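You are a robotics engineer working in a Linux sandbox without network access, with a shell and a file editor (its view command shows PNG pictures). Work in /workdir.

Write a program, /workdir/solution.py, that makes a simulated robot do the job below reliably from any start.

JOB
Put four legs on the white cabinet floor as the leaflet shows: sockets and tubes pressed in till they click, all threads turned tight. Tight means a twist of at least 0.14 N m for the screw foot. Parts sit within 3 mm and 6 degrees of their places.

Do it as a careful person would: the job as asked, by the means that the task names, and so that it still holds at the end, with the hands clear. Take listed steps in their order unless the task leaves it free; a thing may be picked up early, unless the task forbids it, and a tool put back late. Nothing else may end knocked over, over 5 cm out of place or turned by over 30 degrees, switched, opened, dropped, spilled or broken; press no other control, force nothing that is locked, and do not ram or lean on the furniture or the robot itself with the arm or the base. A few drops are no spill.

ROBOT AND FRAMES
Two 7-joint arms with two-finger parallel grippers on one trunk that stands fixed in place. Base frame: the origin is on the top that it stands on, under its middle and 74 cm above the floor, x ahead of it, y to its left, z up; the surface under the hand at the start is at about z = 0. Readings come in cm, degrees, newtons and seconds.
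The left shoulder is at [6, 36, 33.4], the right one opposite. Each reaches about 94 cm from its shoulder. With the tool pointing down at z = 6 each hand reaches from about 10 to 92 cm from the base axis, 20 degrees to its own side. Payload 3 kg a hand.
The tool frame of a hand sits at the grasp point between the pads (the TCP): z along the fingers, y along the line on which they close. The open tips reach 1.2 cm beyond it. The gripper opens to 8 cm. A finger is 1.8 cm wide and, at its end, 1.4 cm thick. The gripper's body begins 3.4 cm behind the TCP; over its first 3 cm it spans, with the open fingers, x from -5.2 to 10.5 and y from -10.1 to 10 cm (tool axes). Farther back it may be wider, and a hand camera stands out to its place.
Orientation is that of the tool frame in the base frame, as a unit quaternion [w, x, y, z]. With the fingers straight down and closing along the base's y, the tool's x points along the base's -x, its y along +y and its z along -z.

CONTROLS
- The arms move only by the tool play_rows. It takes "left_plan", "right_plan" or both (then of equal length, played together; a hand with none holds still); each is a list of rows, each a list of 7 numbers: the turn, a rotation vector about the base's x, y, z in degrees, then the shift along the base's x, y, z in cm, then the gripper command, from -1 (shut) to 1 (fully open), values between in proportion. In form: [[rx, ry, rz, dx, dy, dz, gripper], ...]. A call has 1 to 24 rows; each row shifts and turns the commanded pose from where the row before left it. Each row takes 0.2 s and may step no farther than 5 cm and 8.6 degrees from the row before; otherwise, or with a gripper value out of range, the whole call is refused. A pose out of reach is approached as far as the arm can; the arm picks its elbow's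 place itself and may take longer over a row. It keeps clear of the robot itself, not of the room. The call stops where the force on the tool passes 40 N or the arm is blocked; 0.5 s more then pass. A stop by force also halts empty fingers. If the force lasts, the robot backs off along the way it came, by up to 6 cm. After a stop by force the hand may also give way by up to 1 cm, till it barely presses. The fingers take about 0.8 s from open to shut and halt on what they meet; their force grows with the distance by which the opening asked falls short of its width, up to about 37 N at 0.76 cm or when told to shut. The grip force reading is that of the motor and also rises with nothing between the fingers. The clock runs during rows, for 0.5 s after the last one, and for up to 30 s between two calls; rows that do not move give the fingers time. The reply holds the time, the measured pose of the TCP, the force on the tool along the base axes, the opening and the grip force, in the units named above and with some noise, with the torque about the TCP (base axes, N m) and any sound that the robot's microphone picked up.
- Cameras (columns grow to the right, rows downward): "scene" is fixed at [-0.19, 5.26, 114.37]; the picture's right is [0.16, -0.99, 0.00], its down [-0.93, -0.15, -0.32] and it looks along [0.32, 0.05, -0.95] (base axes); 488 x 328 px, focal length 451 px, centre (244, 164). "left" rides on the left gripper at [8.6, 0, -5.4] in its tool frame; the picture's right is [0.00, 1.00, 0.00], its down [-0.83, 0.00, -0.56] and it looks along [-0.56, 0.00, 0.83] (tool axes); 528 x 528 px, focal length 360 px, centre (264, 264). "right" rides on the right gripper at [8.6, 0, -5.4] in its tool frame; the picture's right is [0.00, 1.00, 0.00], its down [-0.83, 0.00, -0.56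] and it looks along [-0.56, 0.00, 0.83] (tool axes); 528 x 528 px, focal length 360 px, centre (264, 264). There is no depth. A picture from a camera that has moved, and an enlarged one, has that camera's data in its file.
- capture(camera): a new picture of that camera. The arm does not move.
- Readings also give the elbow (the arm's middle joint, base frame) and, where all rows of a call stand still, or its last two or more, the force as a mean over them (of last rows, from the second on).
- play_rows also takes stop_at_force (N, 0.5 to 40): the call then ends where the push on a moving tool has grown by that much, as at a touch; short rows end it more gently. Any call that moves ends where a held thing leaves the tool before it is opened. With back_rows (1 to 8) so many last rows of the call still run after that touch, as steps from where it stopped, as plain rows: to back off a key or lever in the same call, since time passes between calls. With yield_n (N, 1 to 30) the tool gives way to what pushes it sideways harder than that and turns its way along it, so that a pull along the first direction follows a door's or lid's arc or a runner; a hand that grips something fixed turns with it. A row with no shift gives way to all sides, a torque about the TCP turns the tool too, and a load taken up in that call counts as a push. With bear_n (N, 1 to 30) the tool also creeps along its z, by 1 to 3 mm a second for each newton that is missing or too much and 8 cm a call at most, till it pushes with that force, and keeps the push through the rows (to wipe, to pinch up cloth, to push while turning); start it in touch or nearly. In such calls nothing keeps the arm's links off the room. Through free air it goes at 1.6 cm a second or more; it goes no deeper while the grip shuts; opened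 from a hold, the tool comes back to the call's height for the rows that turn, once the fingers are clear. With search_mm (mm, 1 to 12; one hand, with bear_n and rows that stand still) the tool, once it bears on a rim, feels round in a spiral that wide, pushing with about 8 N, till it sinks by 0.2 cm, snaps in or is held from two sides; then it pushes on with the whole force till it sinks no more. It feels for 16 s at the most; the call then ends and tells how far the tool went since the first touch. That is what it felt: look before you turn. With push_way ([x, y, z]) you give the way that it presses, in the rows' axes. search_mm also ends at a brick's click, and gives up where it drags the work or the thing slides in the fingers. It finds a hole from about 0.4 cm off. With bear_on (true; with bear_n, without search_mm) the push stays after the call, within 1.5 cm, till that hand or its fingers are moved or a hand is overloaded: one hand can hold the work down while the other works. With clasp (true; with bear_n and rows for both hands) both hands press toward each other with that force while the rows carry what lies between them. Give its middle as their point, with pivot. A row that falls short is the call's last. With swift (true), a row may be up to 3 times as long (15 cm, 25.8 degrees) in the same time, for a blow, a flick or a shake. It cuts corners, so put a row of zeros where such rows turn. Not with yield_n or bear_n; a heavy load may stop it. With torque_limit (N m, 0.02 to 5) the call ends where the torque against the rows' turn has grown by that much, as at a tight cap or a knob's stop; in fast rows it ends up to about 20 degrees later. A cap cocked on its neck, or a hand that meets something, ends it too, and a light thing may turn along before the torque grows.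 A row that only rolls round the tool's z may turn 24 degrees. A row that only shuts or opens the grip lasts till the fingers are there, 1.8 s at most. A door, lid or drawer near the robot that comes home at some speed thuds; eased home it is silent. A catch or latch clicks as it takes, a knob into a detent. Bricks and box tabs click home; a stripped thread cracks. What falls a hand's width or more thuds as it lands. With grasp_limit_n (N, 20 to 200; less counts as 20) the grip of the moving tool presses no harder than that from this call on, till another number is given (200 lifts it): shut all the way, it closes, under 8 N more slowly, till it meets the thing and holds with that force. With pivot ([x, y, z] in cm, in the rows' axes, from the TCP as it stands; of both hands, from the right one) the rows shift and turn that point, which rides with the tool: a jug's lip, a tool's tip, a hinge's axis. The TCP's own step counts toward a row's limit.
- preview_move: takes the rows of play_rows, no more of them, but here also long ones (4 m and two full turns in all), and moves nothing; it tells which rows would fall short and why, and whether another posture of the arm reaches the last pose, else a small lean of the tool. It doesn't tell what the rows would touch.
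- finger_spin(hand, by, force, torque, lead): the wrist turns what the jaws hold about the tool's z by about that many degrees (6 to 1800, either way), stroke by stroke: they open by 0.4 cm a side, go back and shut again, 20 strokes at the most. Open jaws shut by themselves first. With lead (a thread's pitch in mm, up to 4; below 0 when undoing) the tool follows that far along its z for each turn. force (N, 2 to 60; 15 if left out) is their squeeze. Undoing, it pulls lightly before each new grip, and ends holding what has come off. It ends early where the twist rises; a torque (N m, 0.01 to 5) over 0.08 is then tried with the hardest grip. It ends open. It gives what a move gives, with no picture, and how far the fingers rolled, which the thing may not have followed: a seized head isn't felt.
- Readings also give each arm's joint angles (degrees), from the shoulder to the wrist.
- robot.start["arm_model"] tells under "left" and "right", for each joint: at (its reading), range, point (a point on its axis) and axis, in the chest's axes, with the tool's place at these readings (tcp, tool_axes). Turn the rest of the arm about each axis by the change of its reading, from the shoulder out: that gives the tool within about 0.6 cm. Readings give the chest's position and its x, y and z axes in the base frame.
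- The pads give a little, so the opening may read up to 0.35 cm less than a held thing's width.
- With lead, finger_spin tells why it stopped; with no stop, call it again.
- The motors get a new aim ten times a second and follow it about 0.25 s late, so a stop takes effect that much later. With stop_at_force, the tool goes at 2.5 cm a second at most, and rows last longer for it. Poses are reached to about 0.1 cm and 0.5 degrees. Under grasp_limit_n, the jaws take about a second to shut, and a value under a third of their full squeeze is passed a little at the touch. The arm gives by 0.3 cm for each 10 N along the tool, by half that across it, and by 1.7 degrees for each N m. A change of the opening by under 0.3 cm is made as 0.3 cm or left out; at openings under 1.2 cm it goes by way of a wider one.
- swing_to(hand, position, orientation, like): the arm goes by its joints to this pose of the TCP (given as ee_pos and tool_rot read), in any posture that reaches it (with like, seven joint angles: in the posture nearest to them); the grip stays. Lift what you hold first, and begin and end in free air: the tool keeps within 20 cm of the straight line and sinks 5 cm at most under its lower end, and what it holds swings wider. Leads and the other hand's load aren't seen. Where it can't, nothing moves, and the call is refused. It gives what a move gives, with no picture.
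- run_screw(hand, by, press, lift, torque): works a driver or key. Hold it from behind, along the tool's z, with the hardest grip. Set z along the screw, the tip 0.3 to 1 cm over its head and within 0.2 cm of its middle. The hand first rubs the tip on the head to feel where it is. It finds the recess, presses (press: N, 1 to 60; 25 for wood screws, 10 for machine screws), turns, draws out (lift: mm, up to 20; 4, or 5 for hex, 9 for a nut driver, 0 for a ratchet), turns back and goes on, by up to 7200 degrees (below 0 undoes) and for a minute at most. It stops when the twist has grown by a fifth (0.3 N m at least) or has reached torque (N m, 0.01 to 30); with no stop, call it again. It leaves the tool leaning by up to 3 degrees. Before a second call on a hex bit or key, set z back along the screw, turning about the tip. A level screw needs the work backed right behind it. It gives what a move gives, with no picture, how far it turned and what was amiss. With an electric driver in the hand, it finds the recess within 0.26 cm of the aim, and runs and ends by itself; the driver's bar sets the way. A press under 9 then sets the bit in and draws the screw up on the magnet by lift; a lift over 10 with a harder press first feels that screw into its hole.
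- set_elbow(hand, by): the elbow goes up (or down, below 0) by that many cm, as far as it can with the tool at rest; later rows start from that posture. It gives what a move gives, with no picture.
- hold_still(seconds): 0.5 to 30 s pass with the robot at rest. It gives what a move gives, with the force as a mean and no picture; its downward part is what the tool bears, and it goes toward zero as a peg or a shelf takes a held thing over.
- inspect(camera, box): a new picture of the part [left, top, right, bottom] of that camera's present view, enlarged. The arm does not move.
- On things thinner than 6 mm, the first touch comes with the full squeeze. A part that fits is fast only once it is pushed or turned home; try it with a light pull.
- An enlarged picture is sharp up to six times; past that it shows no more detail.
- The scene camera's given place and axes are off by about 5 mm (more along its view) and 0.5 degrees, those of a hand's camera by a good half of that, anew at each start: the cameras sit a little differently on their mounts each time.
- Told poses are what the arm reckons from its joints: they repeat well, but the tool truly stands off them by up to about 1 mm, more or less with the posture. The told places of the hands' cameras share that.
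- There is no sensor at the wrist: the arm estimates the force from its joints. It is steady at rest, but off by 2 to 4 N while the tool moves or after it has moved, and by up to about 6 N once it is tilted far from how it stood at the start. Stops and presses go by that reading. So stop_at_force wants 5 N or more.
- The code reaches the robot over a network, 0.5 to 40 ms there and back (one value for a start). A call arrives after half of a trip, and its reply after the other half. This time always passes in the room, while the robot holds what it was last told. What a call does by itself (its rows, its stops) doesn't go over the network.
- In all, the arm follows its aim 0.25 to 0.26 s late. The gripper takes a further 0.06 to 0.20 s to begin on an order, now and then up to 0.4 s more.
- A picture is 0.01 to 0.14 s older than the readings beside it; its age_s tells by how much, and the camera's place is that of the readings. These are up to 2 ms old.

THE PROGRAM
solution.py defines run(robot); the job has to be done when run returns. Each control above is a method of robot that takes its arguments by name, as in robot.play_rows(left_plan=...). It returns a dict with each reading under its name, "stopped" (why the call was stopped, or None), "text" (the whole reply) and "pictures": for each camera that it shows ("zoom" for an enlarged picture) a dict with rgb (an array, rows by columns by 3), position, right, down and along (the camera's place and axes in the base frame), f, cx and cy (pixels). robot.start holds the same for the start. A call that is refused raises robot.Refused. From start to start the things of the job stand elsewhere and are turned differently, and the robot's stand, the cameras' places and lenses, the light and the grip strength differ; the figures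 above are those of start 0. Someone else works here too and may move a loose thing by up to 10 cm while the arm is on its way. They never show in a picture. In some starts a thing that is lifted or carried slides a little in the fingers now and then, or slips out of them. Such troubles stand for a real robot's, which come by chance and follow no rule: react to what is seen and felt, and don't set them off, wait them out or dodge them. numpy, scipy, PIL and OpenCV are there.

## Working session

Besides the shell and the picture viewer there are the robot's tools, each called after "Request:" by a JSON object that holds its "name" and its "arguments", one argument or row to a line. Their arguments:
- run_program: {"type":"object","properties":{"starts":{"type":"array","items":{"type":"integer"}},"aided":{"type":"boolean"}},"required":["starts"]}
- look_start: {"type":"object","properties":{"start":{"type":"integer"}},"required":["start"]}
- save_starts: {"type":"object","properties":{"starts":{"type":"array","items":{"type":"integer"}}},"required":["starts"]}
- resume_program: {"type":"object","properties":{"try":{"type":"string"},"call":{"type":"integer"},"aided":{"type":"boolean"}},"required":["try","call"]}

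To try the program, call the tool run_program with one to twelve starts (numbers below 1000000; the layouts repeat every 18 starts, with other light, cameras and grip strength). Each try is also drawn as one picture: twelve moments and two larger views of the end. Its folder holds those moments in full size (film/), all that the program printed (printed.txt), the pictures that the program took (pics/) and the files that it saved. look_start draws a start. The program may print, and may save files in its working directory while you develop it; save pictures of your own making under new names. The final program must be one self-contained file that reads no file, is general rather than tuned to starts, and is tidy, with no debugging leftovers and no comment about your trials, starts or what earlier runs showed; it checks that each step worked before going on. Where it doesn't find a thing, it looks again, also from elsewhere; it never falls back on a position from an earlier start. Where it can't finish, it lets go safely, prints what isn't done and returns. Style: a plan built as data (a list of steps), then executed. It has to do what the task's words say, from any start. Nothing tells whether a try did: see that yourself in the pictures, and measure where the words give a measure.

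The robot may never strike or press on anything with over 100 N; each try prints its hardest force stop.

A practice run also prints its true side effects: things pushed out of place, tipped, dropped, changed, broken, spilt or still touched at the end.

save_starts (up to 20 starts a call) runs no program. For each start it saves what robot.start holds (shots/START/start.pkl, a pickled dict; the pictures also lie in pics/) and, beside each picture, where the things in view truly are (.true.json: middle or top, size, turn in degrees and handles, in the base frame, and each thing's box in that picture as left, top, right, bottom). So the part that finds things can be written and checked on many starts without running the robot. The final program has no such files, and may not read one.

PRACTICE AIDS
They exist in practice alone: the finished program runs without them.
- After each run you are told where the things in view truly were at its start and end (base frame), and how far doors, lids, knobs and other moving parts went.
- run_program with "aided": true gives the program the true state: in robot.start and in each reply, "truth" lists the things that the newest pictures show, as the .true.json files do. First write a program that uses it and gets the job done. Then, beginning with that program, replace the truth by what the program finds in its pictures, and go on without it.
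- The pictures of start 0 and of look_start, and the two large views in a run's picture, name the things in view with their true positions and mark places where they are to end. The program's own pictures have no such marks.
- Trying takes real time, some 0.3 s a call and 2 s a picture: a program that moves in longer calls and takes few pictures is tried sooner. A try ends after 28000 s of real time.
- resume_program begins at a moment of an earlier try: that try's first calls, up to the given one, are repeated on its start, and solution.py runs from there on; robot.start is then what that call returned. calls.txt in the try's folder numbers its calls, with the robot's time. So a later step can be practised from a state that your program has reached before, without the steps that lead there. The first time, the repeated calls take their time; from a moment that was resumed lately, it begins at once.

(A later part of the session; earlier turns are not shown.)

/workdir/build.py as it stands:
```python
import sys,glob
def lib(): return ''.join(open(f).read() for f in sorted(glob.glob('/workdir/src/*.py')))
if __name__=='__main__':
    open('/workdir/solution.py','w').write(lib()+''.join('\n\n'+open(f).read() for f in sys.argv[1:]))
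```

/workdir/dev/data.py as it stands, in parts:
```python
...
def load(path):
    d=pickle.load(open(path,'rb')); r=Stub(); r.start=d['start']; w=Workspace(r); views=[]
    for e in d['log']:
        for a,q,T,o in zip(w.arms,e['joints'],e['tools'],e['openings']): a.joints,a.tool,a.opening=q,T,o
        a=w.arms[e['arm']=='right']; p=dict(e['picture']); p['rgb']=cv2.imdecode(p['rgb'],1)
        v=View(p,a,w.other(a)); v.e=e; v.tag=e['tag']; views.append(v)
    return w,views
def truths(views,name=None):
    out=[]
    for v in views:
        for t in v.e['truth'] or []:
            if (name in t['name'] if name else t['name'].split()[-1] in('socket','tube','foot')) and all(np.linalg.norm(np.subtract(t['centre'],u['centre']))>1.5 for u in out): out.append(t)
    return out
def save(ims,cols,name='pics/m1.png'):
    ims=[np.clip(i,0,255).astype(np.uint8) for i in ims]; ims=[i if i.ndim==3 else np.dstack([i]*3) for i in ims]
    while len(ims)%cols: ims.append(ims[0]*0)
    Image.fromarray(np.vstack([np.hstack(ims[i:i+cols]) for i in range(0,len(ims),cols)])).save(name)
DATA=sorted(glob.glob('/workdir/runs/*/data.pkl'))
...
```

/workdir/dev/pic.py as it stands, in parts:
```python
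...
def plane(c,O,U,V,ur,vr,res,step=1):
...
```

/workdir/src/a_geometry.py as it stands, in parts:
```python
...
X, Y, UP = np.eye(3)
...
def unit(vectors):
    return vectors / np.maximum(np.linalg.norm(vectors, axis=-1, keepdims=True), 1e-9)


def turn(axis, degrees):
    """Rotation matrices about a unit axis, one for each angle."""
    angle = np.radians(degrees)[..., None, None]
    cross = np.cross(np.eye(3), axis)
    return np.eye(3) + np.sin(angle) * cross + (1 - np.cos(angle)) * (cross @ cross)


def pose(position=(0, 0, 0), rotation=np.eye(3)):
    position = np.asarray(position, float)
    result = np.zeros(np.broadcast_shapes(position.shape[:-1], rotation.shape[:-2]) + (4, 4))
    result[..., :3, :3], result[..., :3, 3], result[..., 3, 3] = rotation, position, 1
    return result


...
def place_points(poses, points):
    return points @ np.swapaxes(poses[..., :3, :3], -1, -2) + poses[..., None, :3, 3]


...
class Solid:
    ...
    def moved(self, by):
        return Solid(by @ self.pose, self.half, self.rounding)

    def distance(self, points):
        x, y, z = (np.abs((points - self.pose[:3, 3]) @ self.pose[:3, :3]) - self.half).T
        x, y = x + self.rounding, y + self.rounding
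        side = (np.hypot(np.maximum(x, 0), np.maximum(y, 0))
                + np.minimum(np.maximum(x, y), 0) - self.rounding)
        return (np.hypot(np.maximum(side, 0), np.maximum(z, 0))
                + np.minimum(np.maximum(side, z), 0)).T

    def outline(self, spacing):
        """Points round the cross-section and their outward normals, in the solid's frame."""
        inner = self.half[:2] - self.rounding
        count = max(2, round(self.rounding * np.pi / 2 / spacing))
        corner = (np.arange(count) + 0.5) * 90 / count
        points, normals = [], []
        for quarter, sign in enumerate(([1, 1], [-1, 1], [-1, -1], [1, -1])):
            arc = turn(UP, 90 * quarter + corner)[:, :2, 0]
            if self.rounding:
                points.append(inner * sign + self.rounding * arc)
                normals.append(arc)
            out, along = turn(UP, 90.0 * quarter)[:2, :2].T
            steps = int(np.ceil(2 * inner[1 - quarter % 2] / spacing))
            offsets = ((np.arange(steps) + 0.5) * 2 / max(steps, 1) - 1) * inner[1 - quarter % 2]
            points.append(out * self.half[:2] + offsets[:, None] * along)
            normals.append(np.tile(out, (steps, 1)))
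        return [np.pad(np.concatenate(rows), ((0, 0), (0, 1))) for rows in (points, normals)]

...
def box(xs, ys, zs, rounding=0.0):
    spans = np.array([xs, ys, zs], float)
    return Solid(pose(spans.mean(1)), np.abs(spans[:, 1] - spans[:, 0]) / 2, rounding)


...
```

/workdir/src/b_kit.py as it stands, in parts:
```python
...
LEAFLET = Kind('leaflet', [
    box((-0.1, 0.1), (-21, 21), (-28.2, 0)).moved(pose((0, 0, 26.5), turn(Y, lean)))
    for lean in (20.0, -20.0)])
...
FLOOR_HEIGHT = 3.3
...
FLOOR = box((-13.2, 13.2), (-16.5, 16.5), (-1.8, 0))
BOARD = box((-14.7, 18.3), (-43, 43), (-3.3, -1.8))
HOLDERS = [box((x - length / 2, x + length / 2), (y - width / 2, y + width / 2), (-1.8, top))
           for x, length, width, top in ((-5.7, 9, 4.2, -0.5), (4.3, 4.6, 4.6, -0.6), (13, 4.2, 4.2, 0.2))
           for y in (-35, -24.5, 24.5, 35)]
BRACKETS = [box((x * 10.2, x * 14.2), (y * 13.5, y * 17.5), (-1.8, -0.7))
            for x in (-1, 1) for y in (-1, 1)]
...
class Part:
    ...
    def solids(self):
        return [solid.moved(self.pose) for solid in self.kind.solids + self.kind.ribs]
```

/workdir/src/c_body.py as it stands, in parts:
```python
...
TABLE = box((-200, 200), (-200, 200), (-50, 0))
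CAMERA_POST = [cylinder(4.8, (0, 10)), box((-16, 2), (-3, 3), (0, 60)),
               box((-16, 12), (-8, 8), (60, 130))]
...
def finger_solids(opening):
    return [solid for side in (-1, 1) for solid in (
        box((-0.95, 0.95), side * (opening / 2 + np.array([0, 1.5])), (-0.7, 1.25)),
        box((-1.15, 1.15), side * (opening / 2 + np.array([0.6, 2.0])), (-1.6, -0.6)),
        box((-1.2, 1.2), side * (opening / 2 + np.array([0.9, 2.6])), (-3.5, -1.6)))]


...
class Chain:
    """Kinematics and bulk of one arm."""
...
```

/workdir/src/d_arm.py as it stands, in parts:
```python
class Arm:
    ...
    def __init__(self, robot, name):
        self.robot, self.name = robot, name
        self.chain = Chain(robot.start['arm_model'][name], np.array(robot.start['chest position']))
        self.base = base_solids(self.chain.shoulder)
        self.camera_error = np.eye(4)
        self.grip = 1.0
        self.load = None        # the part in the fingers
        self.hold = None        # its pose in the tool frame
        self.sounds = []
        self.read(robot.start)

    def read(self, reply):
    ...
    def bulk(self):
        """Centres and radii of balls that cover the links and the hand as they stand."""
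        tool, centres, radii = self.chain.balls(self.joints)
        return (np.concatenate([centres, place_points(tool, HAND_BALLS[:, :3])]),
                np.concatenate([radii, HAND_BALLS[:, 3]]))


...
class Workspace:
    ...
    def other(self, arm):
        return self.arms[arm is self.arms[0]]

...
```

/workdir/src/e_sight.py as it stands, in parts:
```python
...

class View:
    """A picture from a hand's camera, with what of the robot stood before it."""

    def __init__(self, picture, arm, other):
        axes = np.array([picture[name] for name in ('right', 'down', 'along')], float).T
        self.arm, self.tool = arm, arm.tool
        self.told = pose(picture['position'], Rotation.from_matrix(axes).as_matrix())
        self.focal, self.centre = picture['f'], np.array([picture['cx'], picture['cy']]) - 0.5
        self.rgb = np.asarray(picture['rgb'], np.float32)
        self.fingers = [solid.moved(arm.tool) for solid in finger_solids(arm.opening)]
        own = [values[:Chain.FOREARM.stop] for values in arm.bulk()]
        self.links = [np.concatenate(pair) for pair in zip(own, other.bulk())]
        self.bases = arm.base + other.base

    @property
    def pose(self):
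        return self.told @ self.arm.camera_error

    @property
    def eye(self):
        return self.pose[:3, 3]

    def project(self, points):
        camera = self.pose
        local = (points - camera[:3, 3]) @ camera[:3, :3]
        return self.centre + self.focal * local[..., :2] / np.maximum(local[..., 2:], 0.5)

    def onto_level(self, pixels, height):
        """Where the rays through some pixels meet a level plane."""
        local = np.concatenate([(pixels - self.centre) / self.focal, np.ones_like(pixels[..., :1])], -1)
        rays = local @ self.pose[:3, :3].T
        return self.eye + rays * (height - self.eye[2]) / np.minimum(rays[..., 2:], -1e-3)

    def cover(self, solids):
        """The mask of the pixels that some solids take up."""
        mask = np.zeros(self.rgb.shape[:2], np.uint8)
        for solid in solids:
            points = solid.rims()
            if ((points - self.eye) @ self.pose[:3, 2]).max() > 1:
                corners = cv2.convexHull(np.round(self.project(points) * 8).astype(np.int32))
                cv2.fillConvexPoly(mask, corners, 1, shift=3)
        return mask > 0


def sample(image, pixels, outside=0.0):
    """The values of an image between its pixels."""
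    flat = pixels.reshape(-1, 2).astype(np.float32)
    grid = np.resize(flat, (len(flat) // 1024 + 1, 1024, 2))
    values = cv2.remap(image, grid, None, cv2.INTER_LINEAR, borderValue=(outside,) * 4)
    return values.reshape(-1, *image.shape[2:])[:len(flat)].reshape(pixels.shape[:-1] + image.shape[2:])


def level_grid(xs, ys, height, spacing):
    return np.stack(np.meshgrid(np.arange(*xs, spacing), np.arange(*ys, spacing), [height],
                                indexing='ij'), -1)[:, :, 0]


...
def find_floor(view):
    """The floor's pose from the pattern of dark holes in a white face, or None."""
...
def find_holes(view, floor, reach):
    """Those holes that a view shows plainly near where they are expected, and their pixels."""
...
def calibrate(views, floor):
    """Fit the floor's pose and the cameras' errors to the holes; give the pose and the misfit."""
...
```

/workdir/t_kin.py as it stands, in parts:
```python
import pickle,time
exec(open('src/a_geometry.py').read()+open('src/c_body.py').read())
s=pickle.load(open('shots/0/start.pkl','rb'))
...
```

View /workdir/pics/m1.png

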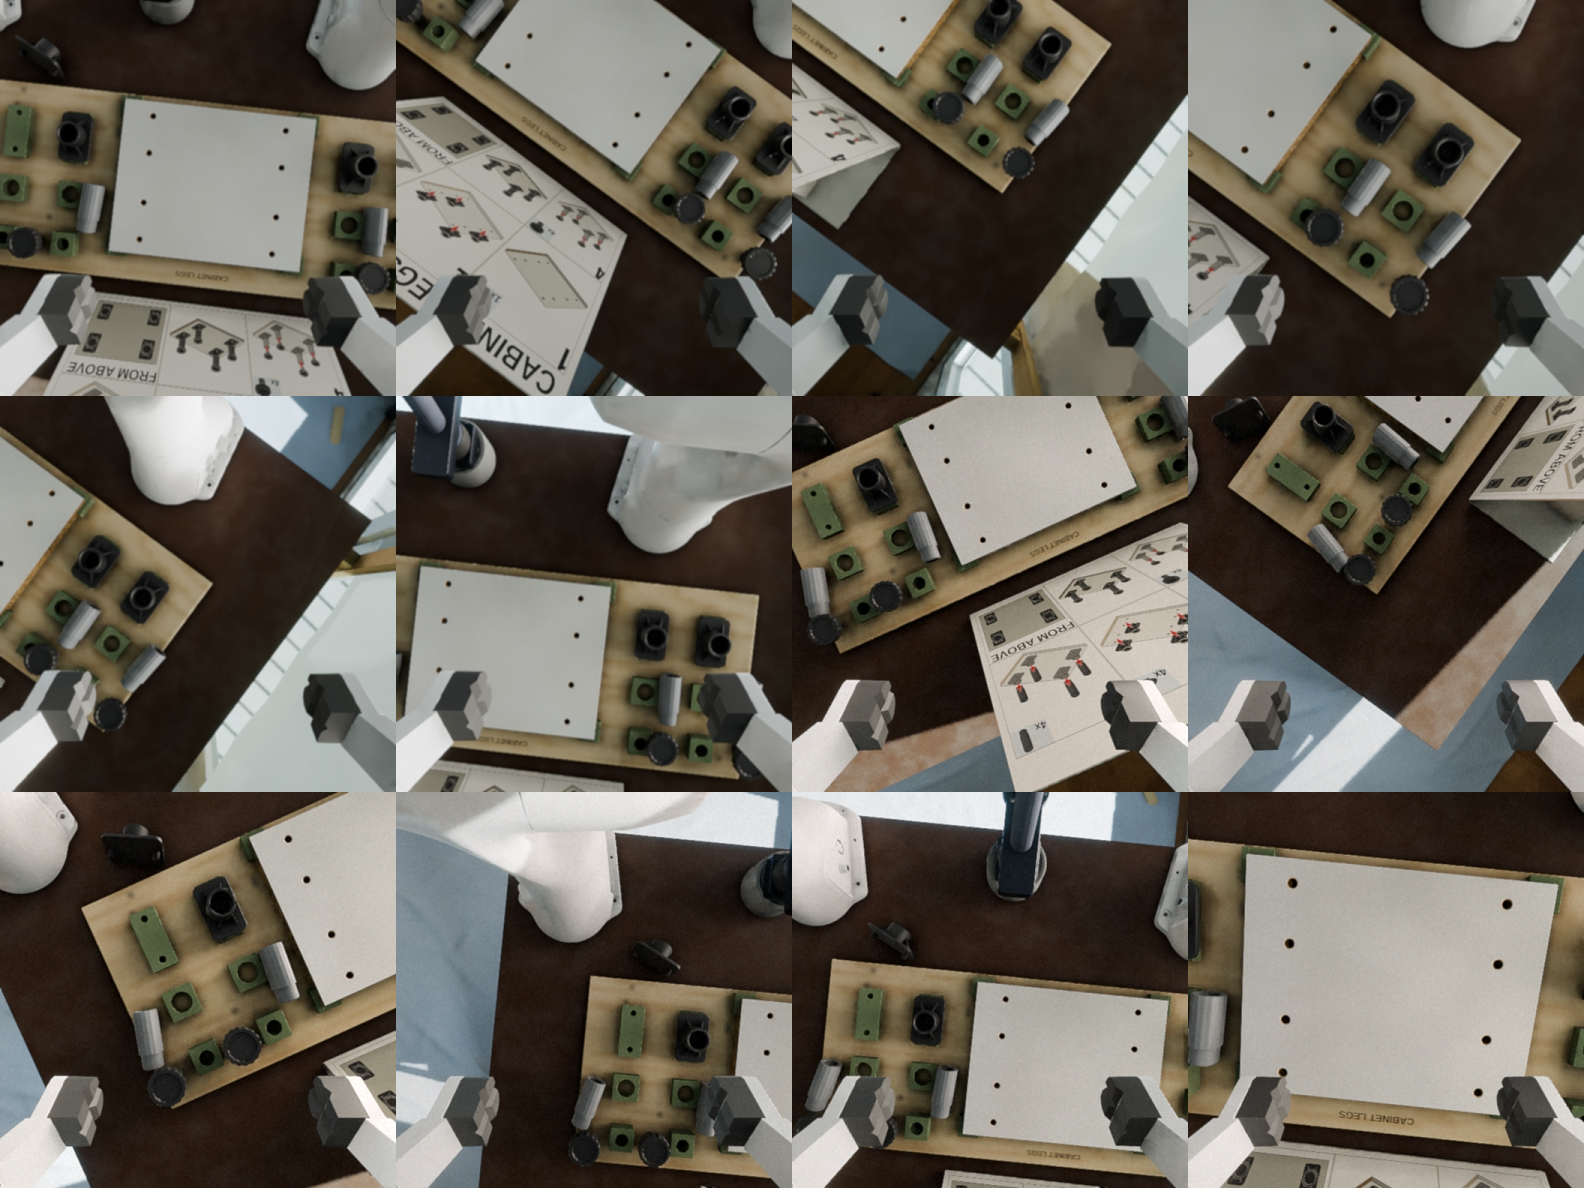

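```bash
cd /workdir && python - <<'EOF'
import re
s=open('src/a_geometry.py').read()
s=s.replace('''    def outline(self, spacing):''','''    def blocks(self, points, eye):
        """Whether the solid stands between each point and an eye."""
        start = (points - self.pose[:3, 3]) @ self.pose[:3, :3]
        way = (eye - points) @ self.pose[:3, :3] + 1e-9
        half = self.half - 0.03
        crossings = np.sort([(-half - start) / way, (half - start) / way], axis=0)
        enter, leave = np.maximum(crossings[0].max(1), 0), np.minimum(crossings[1].min(1), 1)
        start, way = start[:, :2], way[:, :2]
        nearest = np.clip(-np.sum(start * way, 1) / np.sum(way * way, 1), enter, leave)
        radius = np.linalg.norm(self.half[:2] - self.rounding) + self.rounding - 0.03
        return (enter < leave) & (np.linalg.norm(start + nearest[:, None] * way, axis=1) < radius)

    def outline(self, spacing):''')
open('src/a_geometry.py','w').write(s)
EOF
cat > t.py <<'EOF'
import build; exec(build.lib()); exec(open('dev/data.py').read())
def prep(path):
    w,views=load(path)
    fl=find_floor(views[0]); fl,err=calibrate([v for v in views if v.tag!='close'],fl); w.floor=fl
    for arm in w.arms:
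        cols=[]
        for v in views:
            if v.arm is arm and v.tag!='close':
                holes,px=find_holes(v,fl,0.4)
                if len(holes): cols.append(sample(v.rgb,v.project(place_points(fl,holes*[0.8,0.85,1]))))
        arm.white=np.median(np.concatenate(cols),0)
    return w,views
def partness(v):
    logs=np.log(cv2.GaussianBlur(v.rgb*(v.arm.white.mean()/v.arm.white),(0,0),1.0)+8)
    r,g,b=np.moveaxis(logs,2,0); L=np.exp(logs.mean(2))-8
    warmth=r-b+np.maximum(g-(r+b)/2,0)
    return np.clip((np.interp(L,[10,40,100,150],[0.17,0.17,0.1,0.0])-warmth)/np.interp(L,[40,150],[0.1,0.05]),-1,1)
ims=[]
for path in DATA:
    w,views=prep(path); print(path,[a.white for a in w.arms])
    for v in (views[2],views[7]):
        p=partness(v); im=np.dstack([(p+1)*127]*3)
        m=v.cover(v.fingers+v.bases); im[m,0]=255
        ims+= [cv2.resize(i,(330,330),interpolation=cv2.INTER_AREA) for i in (v.rgb,im)]
save(ims[:24],6); save(ims[24:],4,'pics/m2.png')
EOF
python t.py
```

```text
/workdir/runs/020_start12/data.pkl [array([167., 169., 163.], dtype=float32), array([185.48, 181.48, 173.19], dtype=float32)]
/workdir/runs/020_start13/data.pkl [array([190.47, 186.01, 182.  ], dtype=float32), array([176.19, 180.09, 176.59], dtype=float32)]
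/workdir/runs/020_start14/data.pkl [array([186.  , 184.66, 175.6 ], dtype=float32), array([175.11, 181.9 , 175.62], dtype=float32)]
/workdir/runs/020_start15/data.pkl [array([188.75, 189.75, 186.38], dtype=float32), array([185.37, 186.12, 186.25], dtype=float32)]
/workdir/runs/020_start17/data.pkl [array([178.85, 180.94, 175.84], dtype=float32), array([190.19, 189.48, 183.46], dtype=float32)]
/workdir/runs/020_start2/data.pkl [array([178.31, 182.72, 176.84], dtype=float32), array([184.31, 186.95, 181.98], dtype=float32)]
/workdir/runs/020_start7/data.pkl [array([186.  , 186.26, 187.26], dtype=float32), array([167.26, 176.56, 183.27], dtype=float32)]
/workdir/runs/020_start9/data.pkl [array([194.  , 199.03, 196.3 ], dtype=float32), array([179.8 , 187.99, 188.04], dtype=float32)]
```

View /workdir/pics/m1.png

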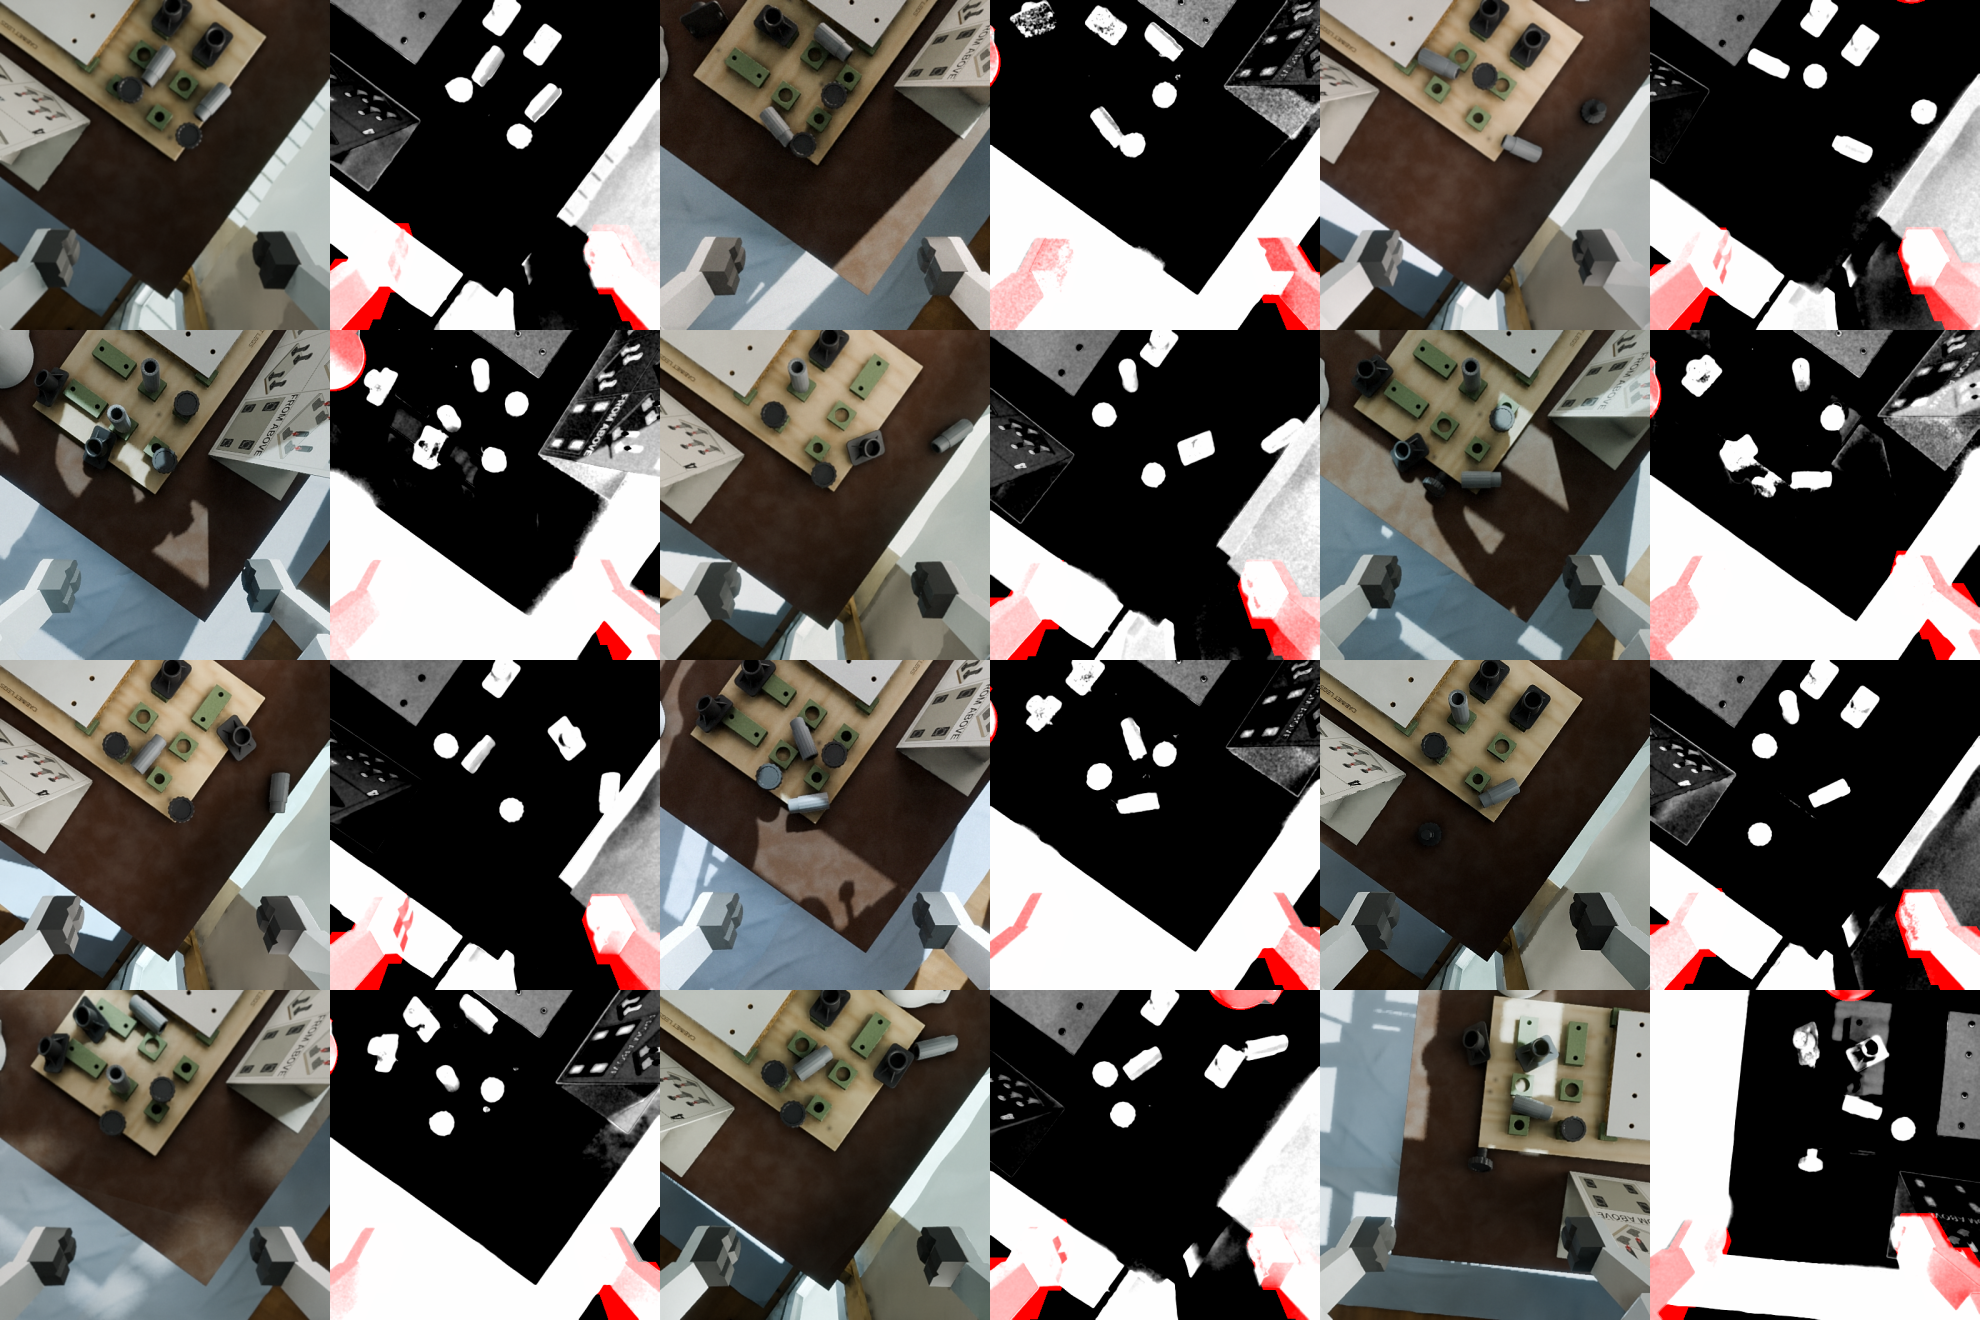

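```bash
cd /workdir && python - <<'EOF'
s=open('src/e_sight.py').read()
a=s.index('class View:'); b=s.index('def sample(')
s=s[:a]+'''class View:
    """A picture from a hand's camera, with what of the robot stood before it."""

    def __init__(self, picture, arm, other):
        axes = np.array([picture[name] for name in ('right', 'down', 'along')], float).T
        self.arm, self.tool = arm, arm.tool
        self.told = pose(picture['position'], Rotation.from_matrix(axes).as_matrix())
        self.focal, self.centre = picture['f'], np.array([picture['cx'], picture['cy']]) - 0.5
        self.rgb = np.asarray(picture['rgb'], np.float32)
        self.fingers = [solid.moved(arm.tool) for solid in finger_solids(arm.opening)]
        own = [values[:Chain.FOREARM.stop] for values in arm.bulk()]
        self.links = [np.concatenate(pair) for pair in zip(own, other.bulk())]
        self.bases = arm.base + other.base + CAMERA_POST[:1]
        self.colours = self.light = self.rating = self.telling = None

    @property
    def pose(self):
        return self.told @ self.arm.camera_error

    @property
    def eye(self):
        return self.pose[:3, 3]

    def project(self, points):
        camera = self.pose
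        local = (points - camera[:3, 3]) @ camera[:3, :3]
        return self.centre + self.focal * local[..., :2] / np.maximum(local[..., 2:], 0.5)

    def rays(self, pixels):
        local = np.concatenate([(pixels - self.centre) / self.focal, np.ones_like(pixels[..., :1])], -1)
        return local @ self.pose[:3, :3].T

    def spots(self, height, step):
        """Where the rays through every so many pixels meet a level plane."""
        rows, columns = (np.arange((step - 1) / 2, size, step) for size in self.rgb.shape[:2])
        rays = self.rays(np.stack(np.meshgrid(columns, rows), -1))
        return self.eye + rays * (height - self.eye[2]) / np.minimum(rays[..., 2:], -1e-3)

    def shows(self, point, border=0):
        """Whether a point lies in the picture, with nothing of the robot before it."""
        pixel = self.project(point)
        return (np.all((pixel > border) & (pixel < self.rgb.shape[1::-1] - np.array(border)))
                and not self.blocked(point[None])[0])

    def blocked(self, points, solids=()):
        """Whether the robot or one of some solids stands before each point."""
        centres, radii = self.links
        along = unit(points - self.eye) @ (centres - self.eye).T
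        in_line = np.sum((centres - self.eye) ** 2, 1) - along ** 2 < radii ** 2
        nearer = (along > 0) & (along < np.linalg.norm(points - self.eye, axis=1)[:, None])
        return (in_line & nearer).any(1) | hidden(points, self.eye, [*self.fingers, *self.bases, *solids])

    def rate_pixels(self, floor, bench=TABLE, leaflet=()):
        """Rate each pixel: 1 on a part, -1 on what parts lie on, 0 where there is no telling.

        The parts are grey or black. Bench, board and holders are warm or green, though less
        so where sunlight bleaches them. On the white floor, a part is what is dark.
        """
        self.colours = cv2.GaussianBlur(self.rgb / self.arm.white, (0, 0), 0.7)
        smooth = cv2.GaussianBlur(self.colours, (0, 0), 0.8)
        self.light = smooth.mean(2)
        red, green, blue = np.log(smooth + 0.045).transpose(2, 0, 1)
        warmth = red - blue + np.maximum(green - (red + blue) / 2, 0)
        rating = ((np.interp(self.light, [0.2, 0.55, 0.85], [0.19, 0.1, 0]) - warmth)
                  / np.interp(self.light, [0.2, 0.85], [0.1, 0.05]))
        level = (self.spots(FLOOR_HEIGHT, 1) - floor[:3, 3]) @ floor[:3, :2]
        on_floor = (np.abs(level) < FLOOR.half[:2]).all(2)
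        rating[on_floor] = (0.6 - self.light[on_floor]) / 0.2
        spots = self.spots(0, 4)
        points = spots.reshape(-1, 3)
        unclear = (bench.distance(points) > 0.01) | self.blocked(points, leaflet)
        unclear = cv2.dilate(unclear.reshape(spots.shape[:2]).astype(np.float32), np.ones((3, 3)))
        self.telling = 1 - cv2.resize(unclear, rating.shape[::-1])
        self.rating = np.clip(rating, -1, 1).astype(np.float32) * self.telling


def hidden(points, eye, solids):
    return np.any([solid.blocks(points, eye) for solid in solids], axis=0)


'''+s[b:]
s+='''

def white_of(views, floor):
    """The colour that the floor's face has in some views."""
    points = place_points(floor, level_grid((-12, 12.1), (-15, 15.1), 0, 3).reshape(-1, 3))
    colours = np.concatenate([sample(view.rgb, view.project(points))[~view.blocked(points)]
                              for view in views])
    return np.median(colours[colours.min(1) > 0], axis=0)


# --------------------------------------------------------------------------------------------
# Finding the leaflet and the edges of the bench
# --------------------------------------------------------------------------------------------

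def find_leaflet(views, floor):
    """The leaflet's solids, from where the border of its near side stands out brightest."""
    sheet = LEAFLET.solids[0]
    foot = np.array([(0, y, -1) for y in np.linspace(-0.9, 0.9, 10)])
    ends = np.array([(0, y, z) for y in (-1, 1) for z in np.linspace(-0.9, 0, 6)])
    border = place_points(sheet.pose, np.concatenate([foot, ends]) * sheet.half)
    outward = np.concatenate([np.tile(-X, (len(foot), 1)), ends * Y])
    blues = [np.where(view.telling > 0.5, np.log(view.colours[..., 2] + 0.05), np.nan) for view in views]
    best = floor @ pose((BOARD.high[0] + 16, 0, -FLOOR_HEIGHT))
    for step, counts in ((1.5, (5, 16, 8)), (0.4, (4, 4, 4))):
        x, y, yaw = (grid.ravel() for grid in np.meshgrid(*[np.arange(-n, n + 1) * step for n in counts]))
        tried = best @ pose(np.stack([x, y, 0 * x], 1), turn(UP, 2 * yaw))
        score = 0
        for view, blue in zip(views, blues):
            inside, outside = (sample(blue, view.project(place_points(tried, border + way * outward)), np.nan)
                               for way in (-step, step))
            score = score + np.nansum(np.clip(inside - outside, -0.5, 1), axis=1)
        best = tried[np.argmax(score)]
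    return [solid.moved(best) for solid in LEAFLET.solids]


def find_bench(views, floor):
    """The bench top: it ends where, beyond the board, its warm colour gives way to the room's."""
    grid = level_grid((-80, 80), (-80, 80), -FLOOR_HEIGHT, 0.5)
    pixels = [view.project(place_points(floor, grid)) for view in views]
    rating = sum(sample(view.rating, where) for view, where in zip(views, pixels))
    telling = sum(sample(view.telling, where) for view, where in zip(views, pixels))
    places, spans = grid[:, 0, 0], []
    for axis in (0, 1):
        along = np.abs(places) < BOARD.half[1 - axis] + 8
        total, count = (np.compress(along, values, 1 - axis).sum(1 - axis) for values in (rating, telling))
        rise = np.convolve(total / (count + 10), np.repeat([1, 0, -1], [5, 1, 5]), 'same')
        spans.append([places[np.argmin(np.where(places < BOARD.low[axis] - 3, rise, 0))],
                      places[np.argmax(np.where(places > BOARD.high[axis] + 3, rise, 0))]])
    return box(*spans, (-50, -FLOOR_HEIGHT)).moved(floor)
'''
open('src/e_sight.py','w').write(s)
s=open('src/d_arm.py').read()
s=s.replace('''        self.camera_error = np.eye(4)
''','''        self.camera_error = np.eye(4)
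        self.white = None       # the colour that its camera gives to the floor
''')
open('src/d_arm.py','w').write(s)
EOF
cat >> dev/data.py <<'EOF'
def prep(path,close=True):
    w,views=load(path)
    sv=[v for v in views if v.tag!='close']
    fl=find_floor(views[0]); fl,err=calibrate(sv,fl); w.floor=fl
    for arm in w.arms: arm.white=white_of([v for v in sv if v.arm is arm],fl)
    t0=time.time()
    for v in sv: v.rate_pixels(fl)
    t1=time.time(); w.leaflet=find_leaflet(sv,fl); t2=time.time()
    for v in sv: v.rate_pixels(fl,leaflet=w.leaflet)
    w.bench=find_bench(sv,fl)
    for v in (views if close else sv): v.rate_pixels(fl,w.bench,w.leaflet)
    w.furniture=[s.moved(fl) for s in [FLOOR,BOARD]+HOLDERS+BRACKETS]+w.leaflet
    w.times=(t1-t0,t2-t1)
    return w,views
EOF
cat > t.py <<'EOF'
import build; exec(build.lib()); exec(open('dev/data.py').read())
ims=[]
for path in DATA:
    w,views=prep(path,False); lf=truths(views,'leaflet')[0]
    m=(w.leaflet[0].pose[:3,3]+w.leaflet[1].pose[:3,3])/2
    print(path[-18:],m[:2]-lf['centre'][:2],np.degrees(np.arctan2(-w.leaflet[0].pose[0,1],w.leaflet[0].pose[1,1])).round(1),lf['yaw']+90,w.bench.low-w.floor[:3,3],w.bench.high-w.floor[:3,3],np.array(w.times))
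    for v in (views[2],views[5],views[7]):
        ims+= [cv2.resize((v.rating+1)*127,(264,264),interpolation=cv2.INTER_AREA)]
save(ims,6)
EOF
python t.py
```

```text
0_start12/data.pkl [ 0.04 -0.31] -0.9 -1.0 [-40.57 -59.55 -50.  ] [44.07 59.55 -3.3 ] [2.77 0.27]
0_start13/data.pkl [0.21 0.06] 3.2 3.0 [-41.02 -59.51 -50.  ] [43.52 59.51 -3.3 ] [2.8  0.29]
0_start14/data.pkl [-0.07 -0.16] -3.0 -3.0 [-41.53 -60.02 -50.  ] [43.53 59.53 -3.3 ] [2.73 0.3 ]
0_start15/data.pkl [ 0.27 -0.01] 1.6 2.0 [-41.52 -59.51 -50.  ] [44.02 60.01 -3.3 ] [2.32 0.28]
0_start17/data.pkl [ 0.11 -0.12] 0.8 1.0 [-41.05 -59.53 -50.  ] [44.05 59.54 -3.3 ] [2.64 0.28]
20_start2/data.pkl [ 0.   -0.09] -2.3 -2.0 [-39.55 -60.04 -50.  ] [43.55 59.03 -3.3 ] [2.52 0.27]
20_start7/data.pkl [-0.03 -0.12] -1.6 -2.0 [-41.54 -60.03 -50.  ] [43.54 58.53 -3.3 ] [2.62 0.29]
20_start9/data.pkl [0.14 0.24] -0.6 0.0 [-41.51 -60.   -50.  ] [44.01 59.5  -3.3 ] [2.66 0.3 ]
```

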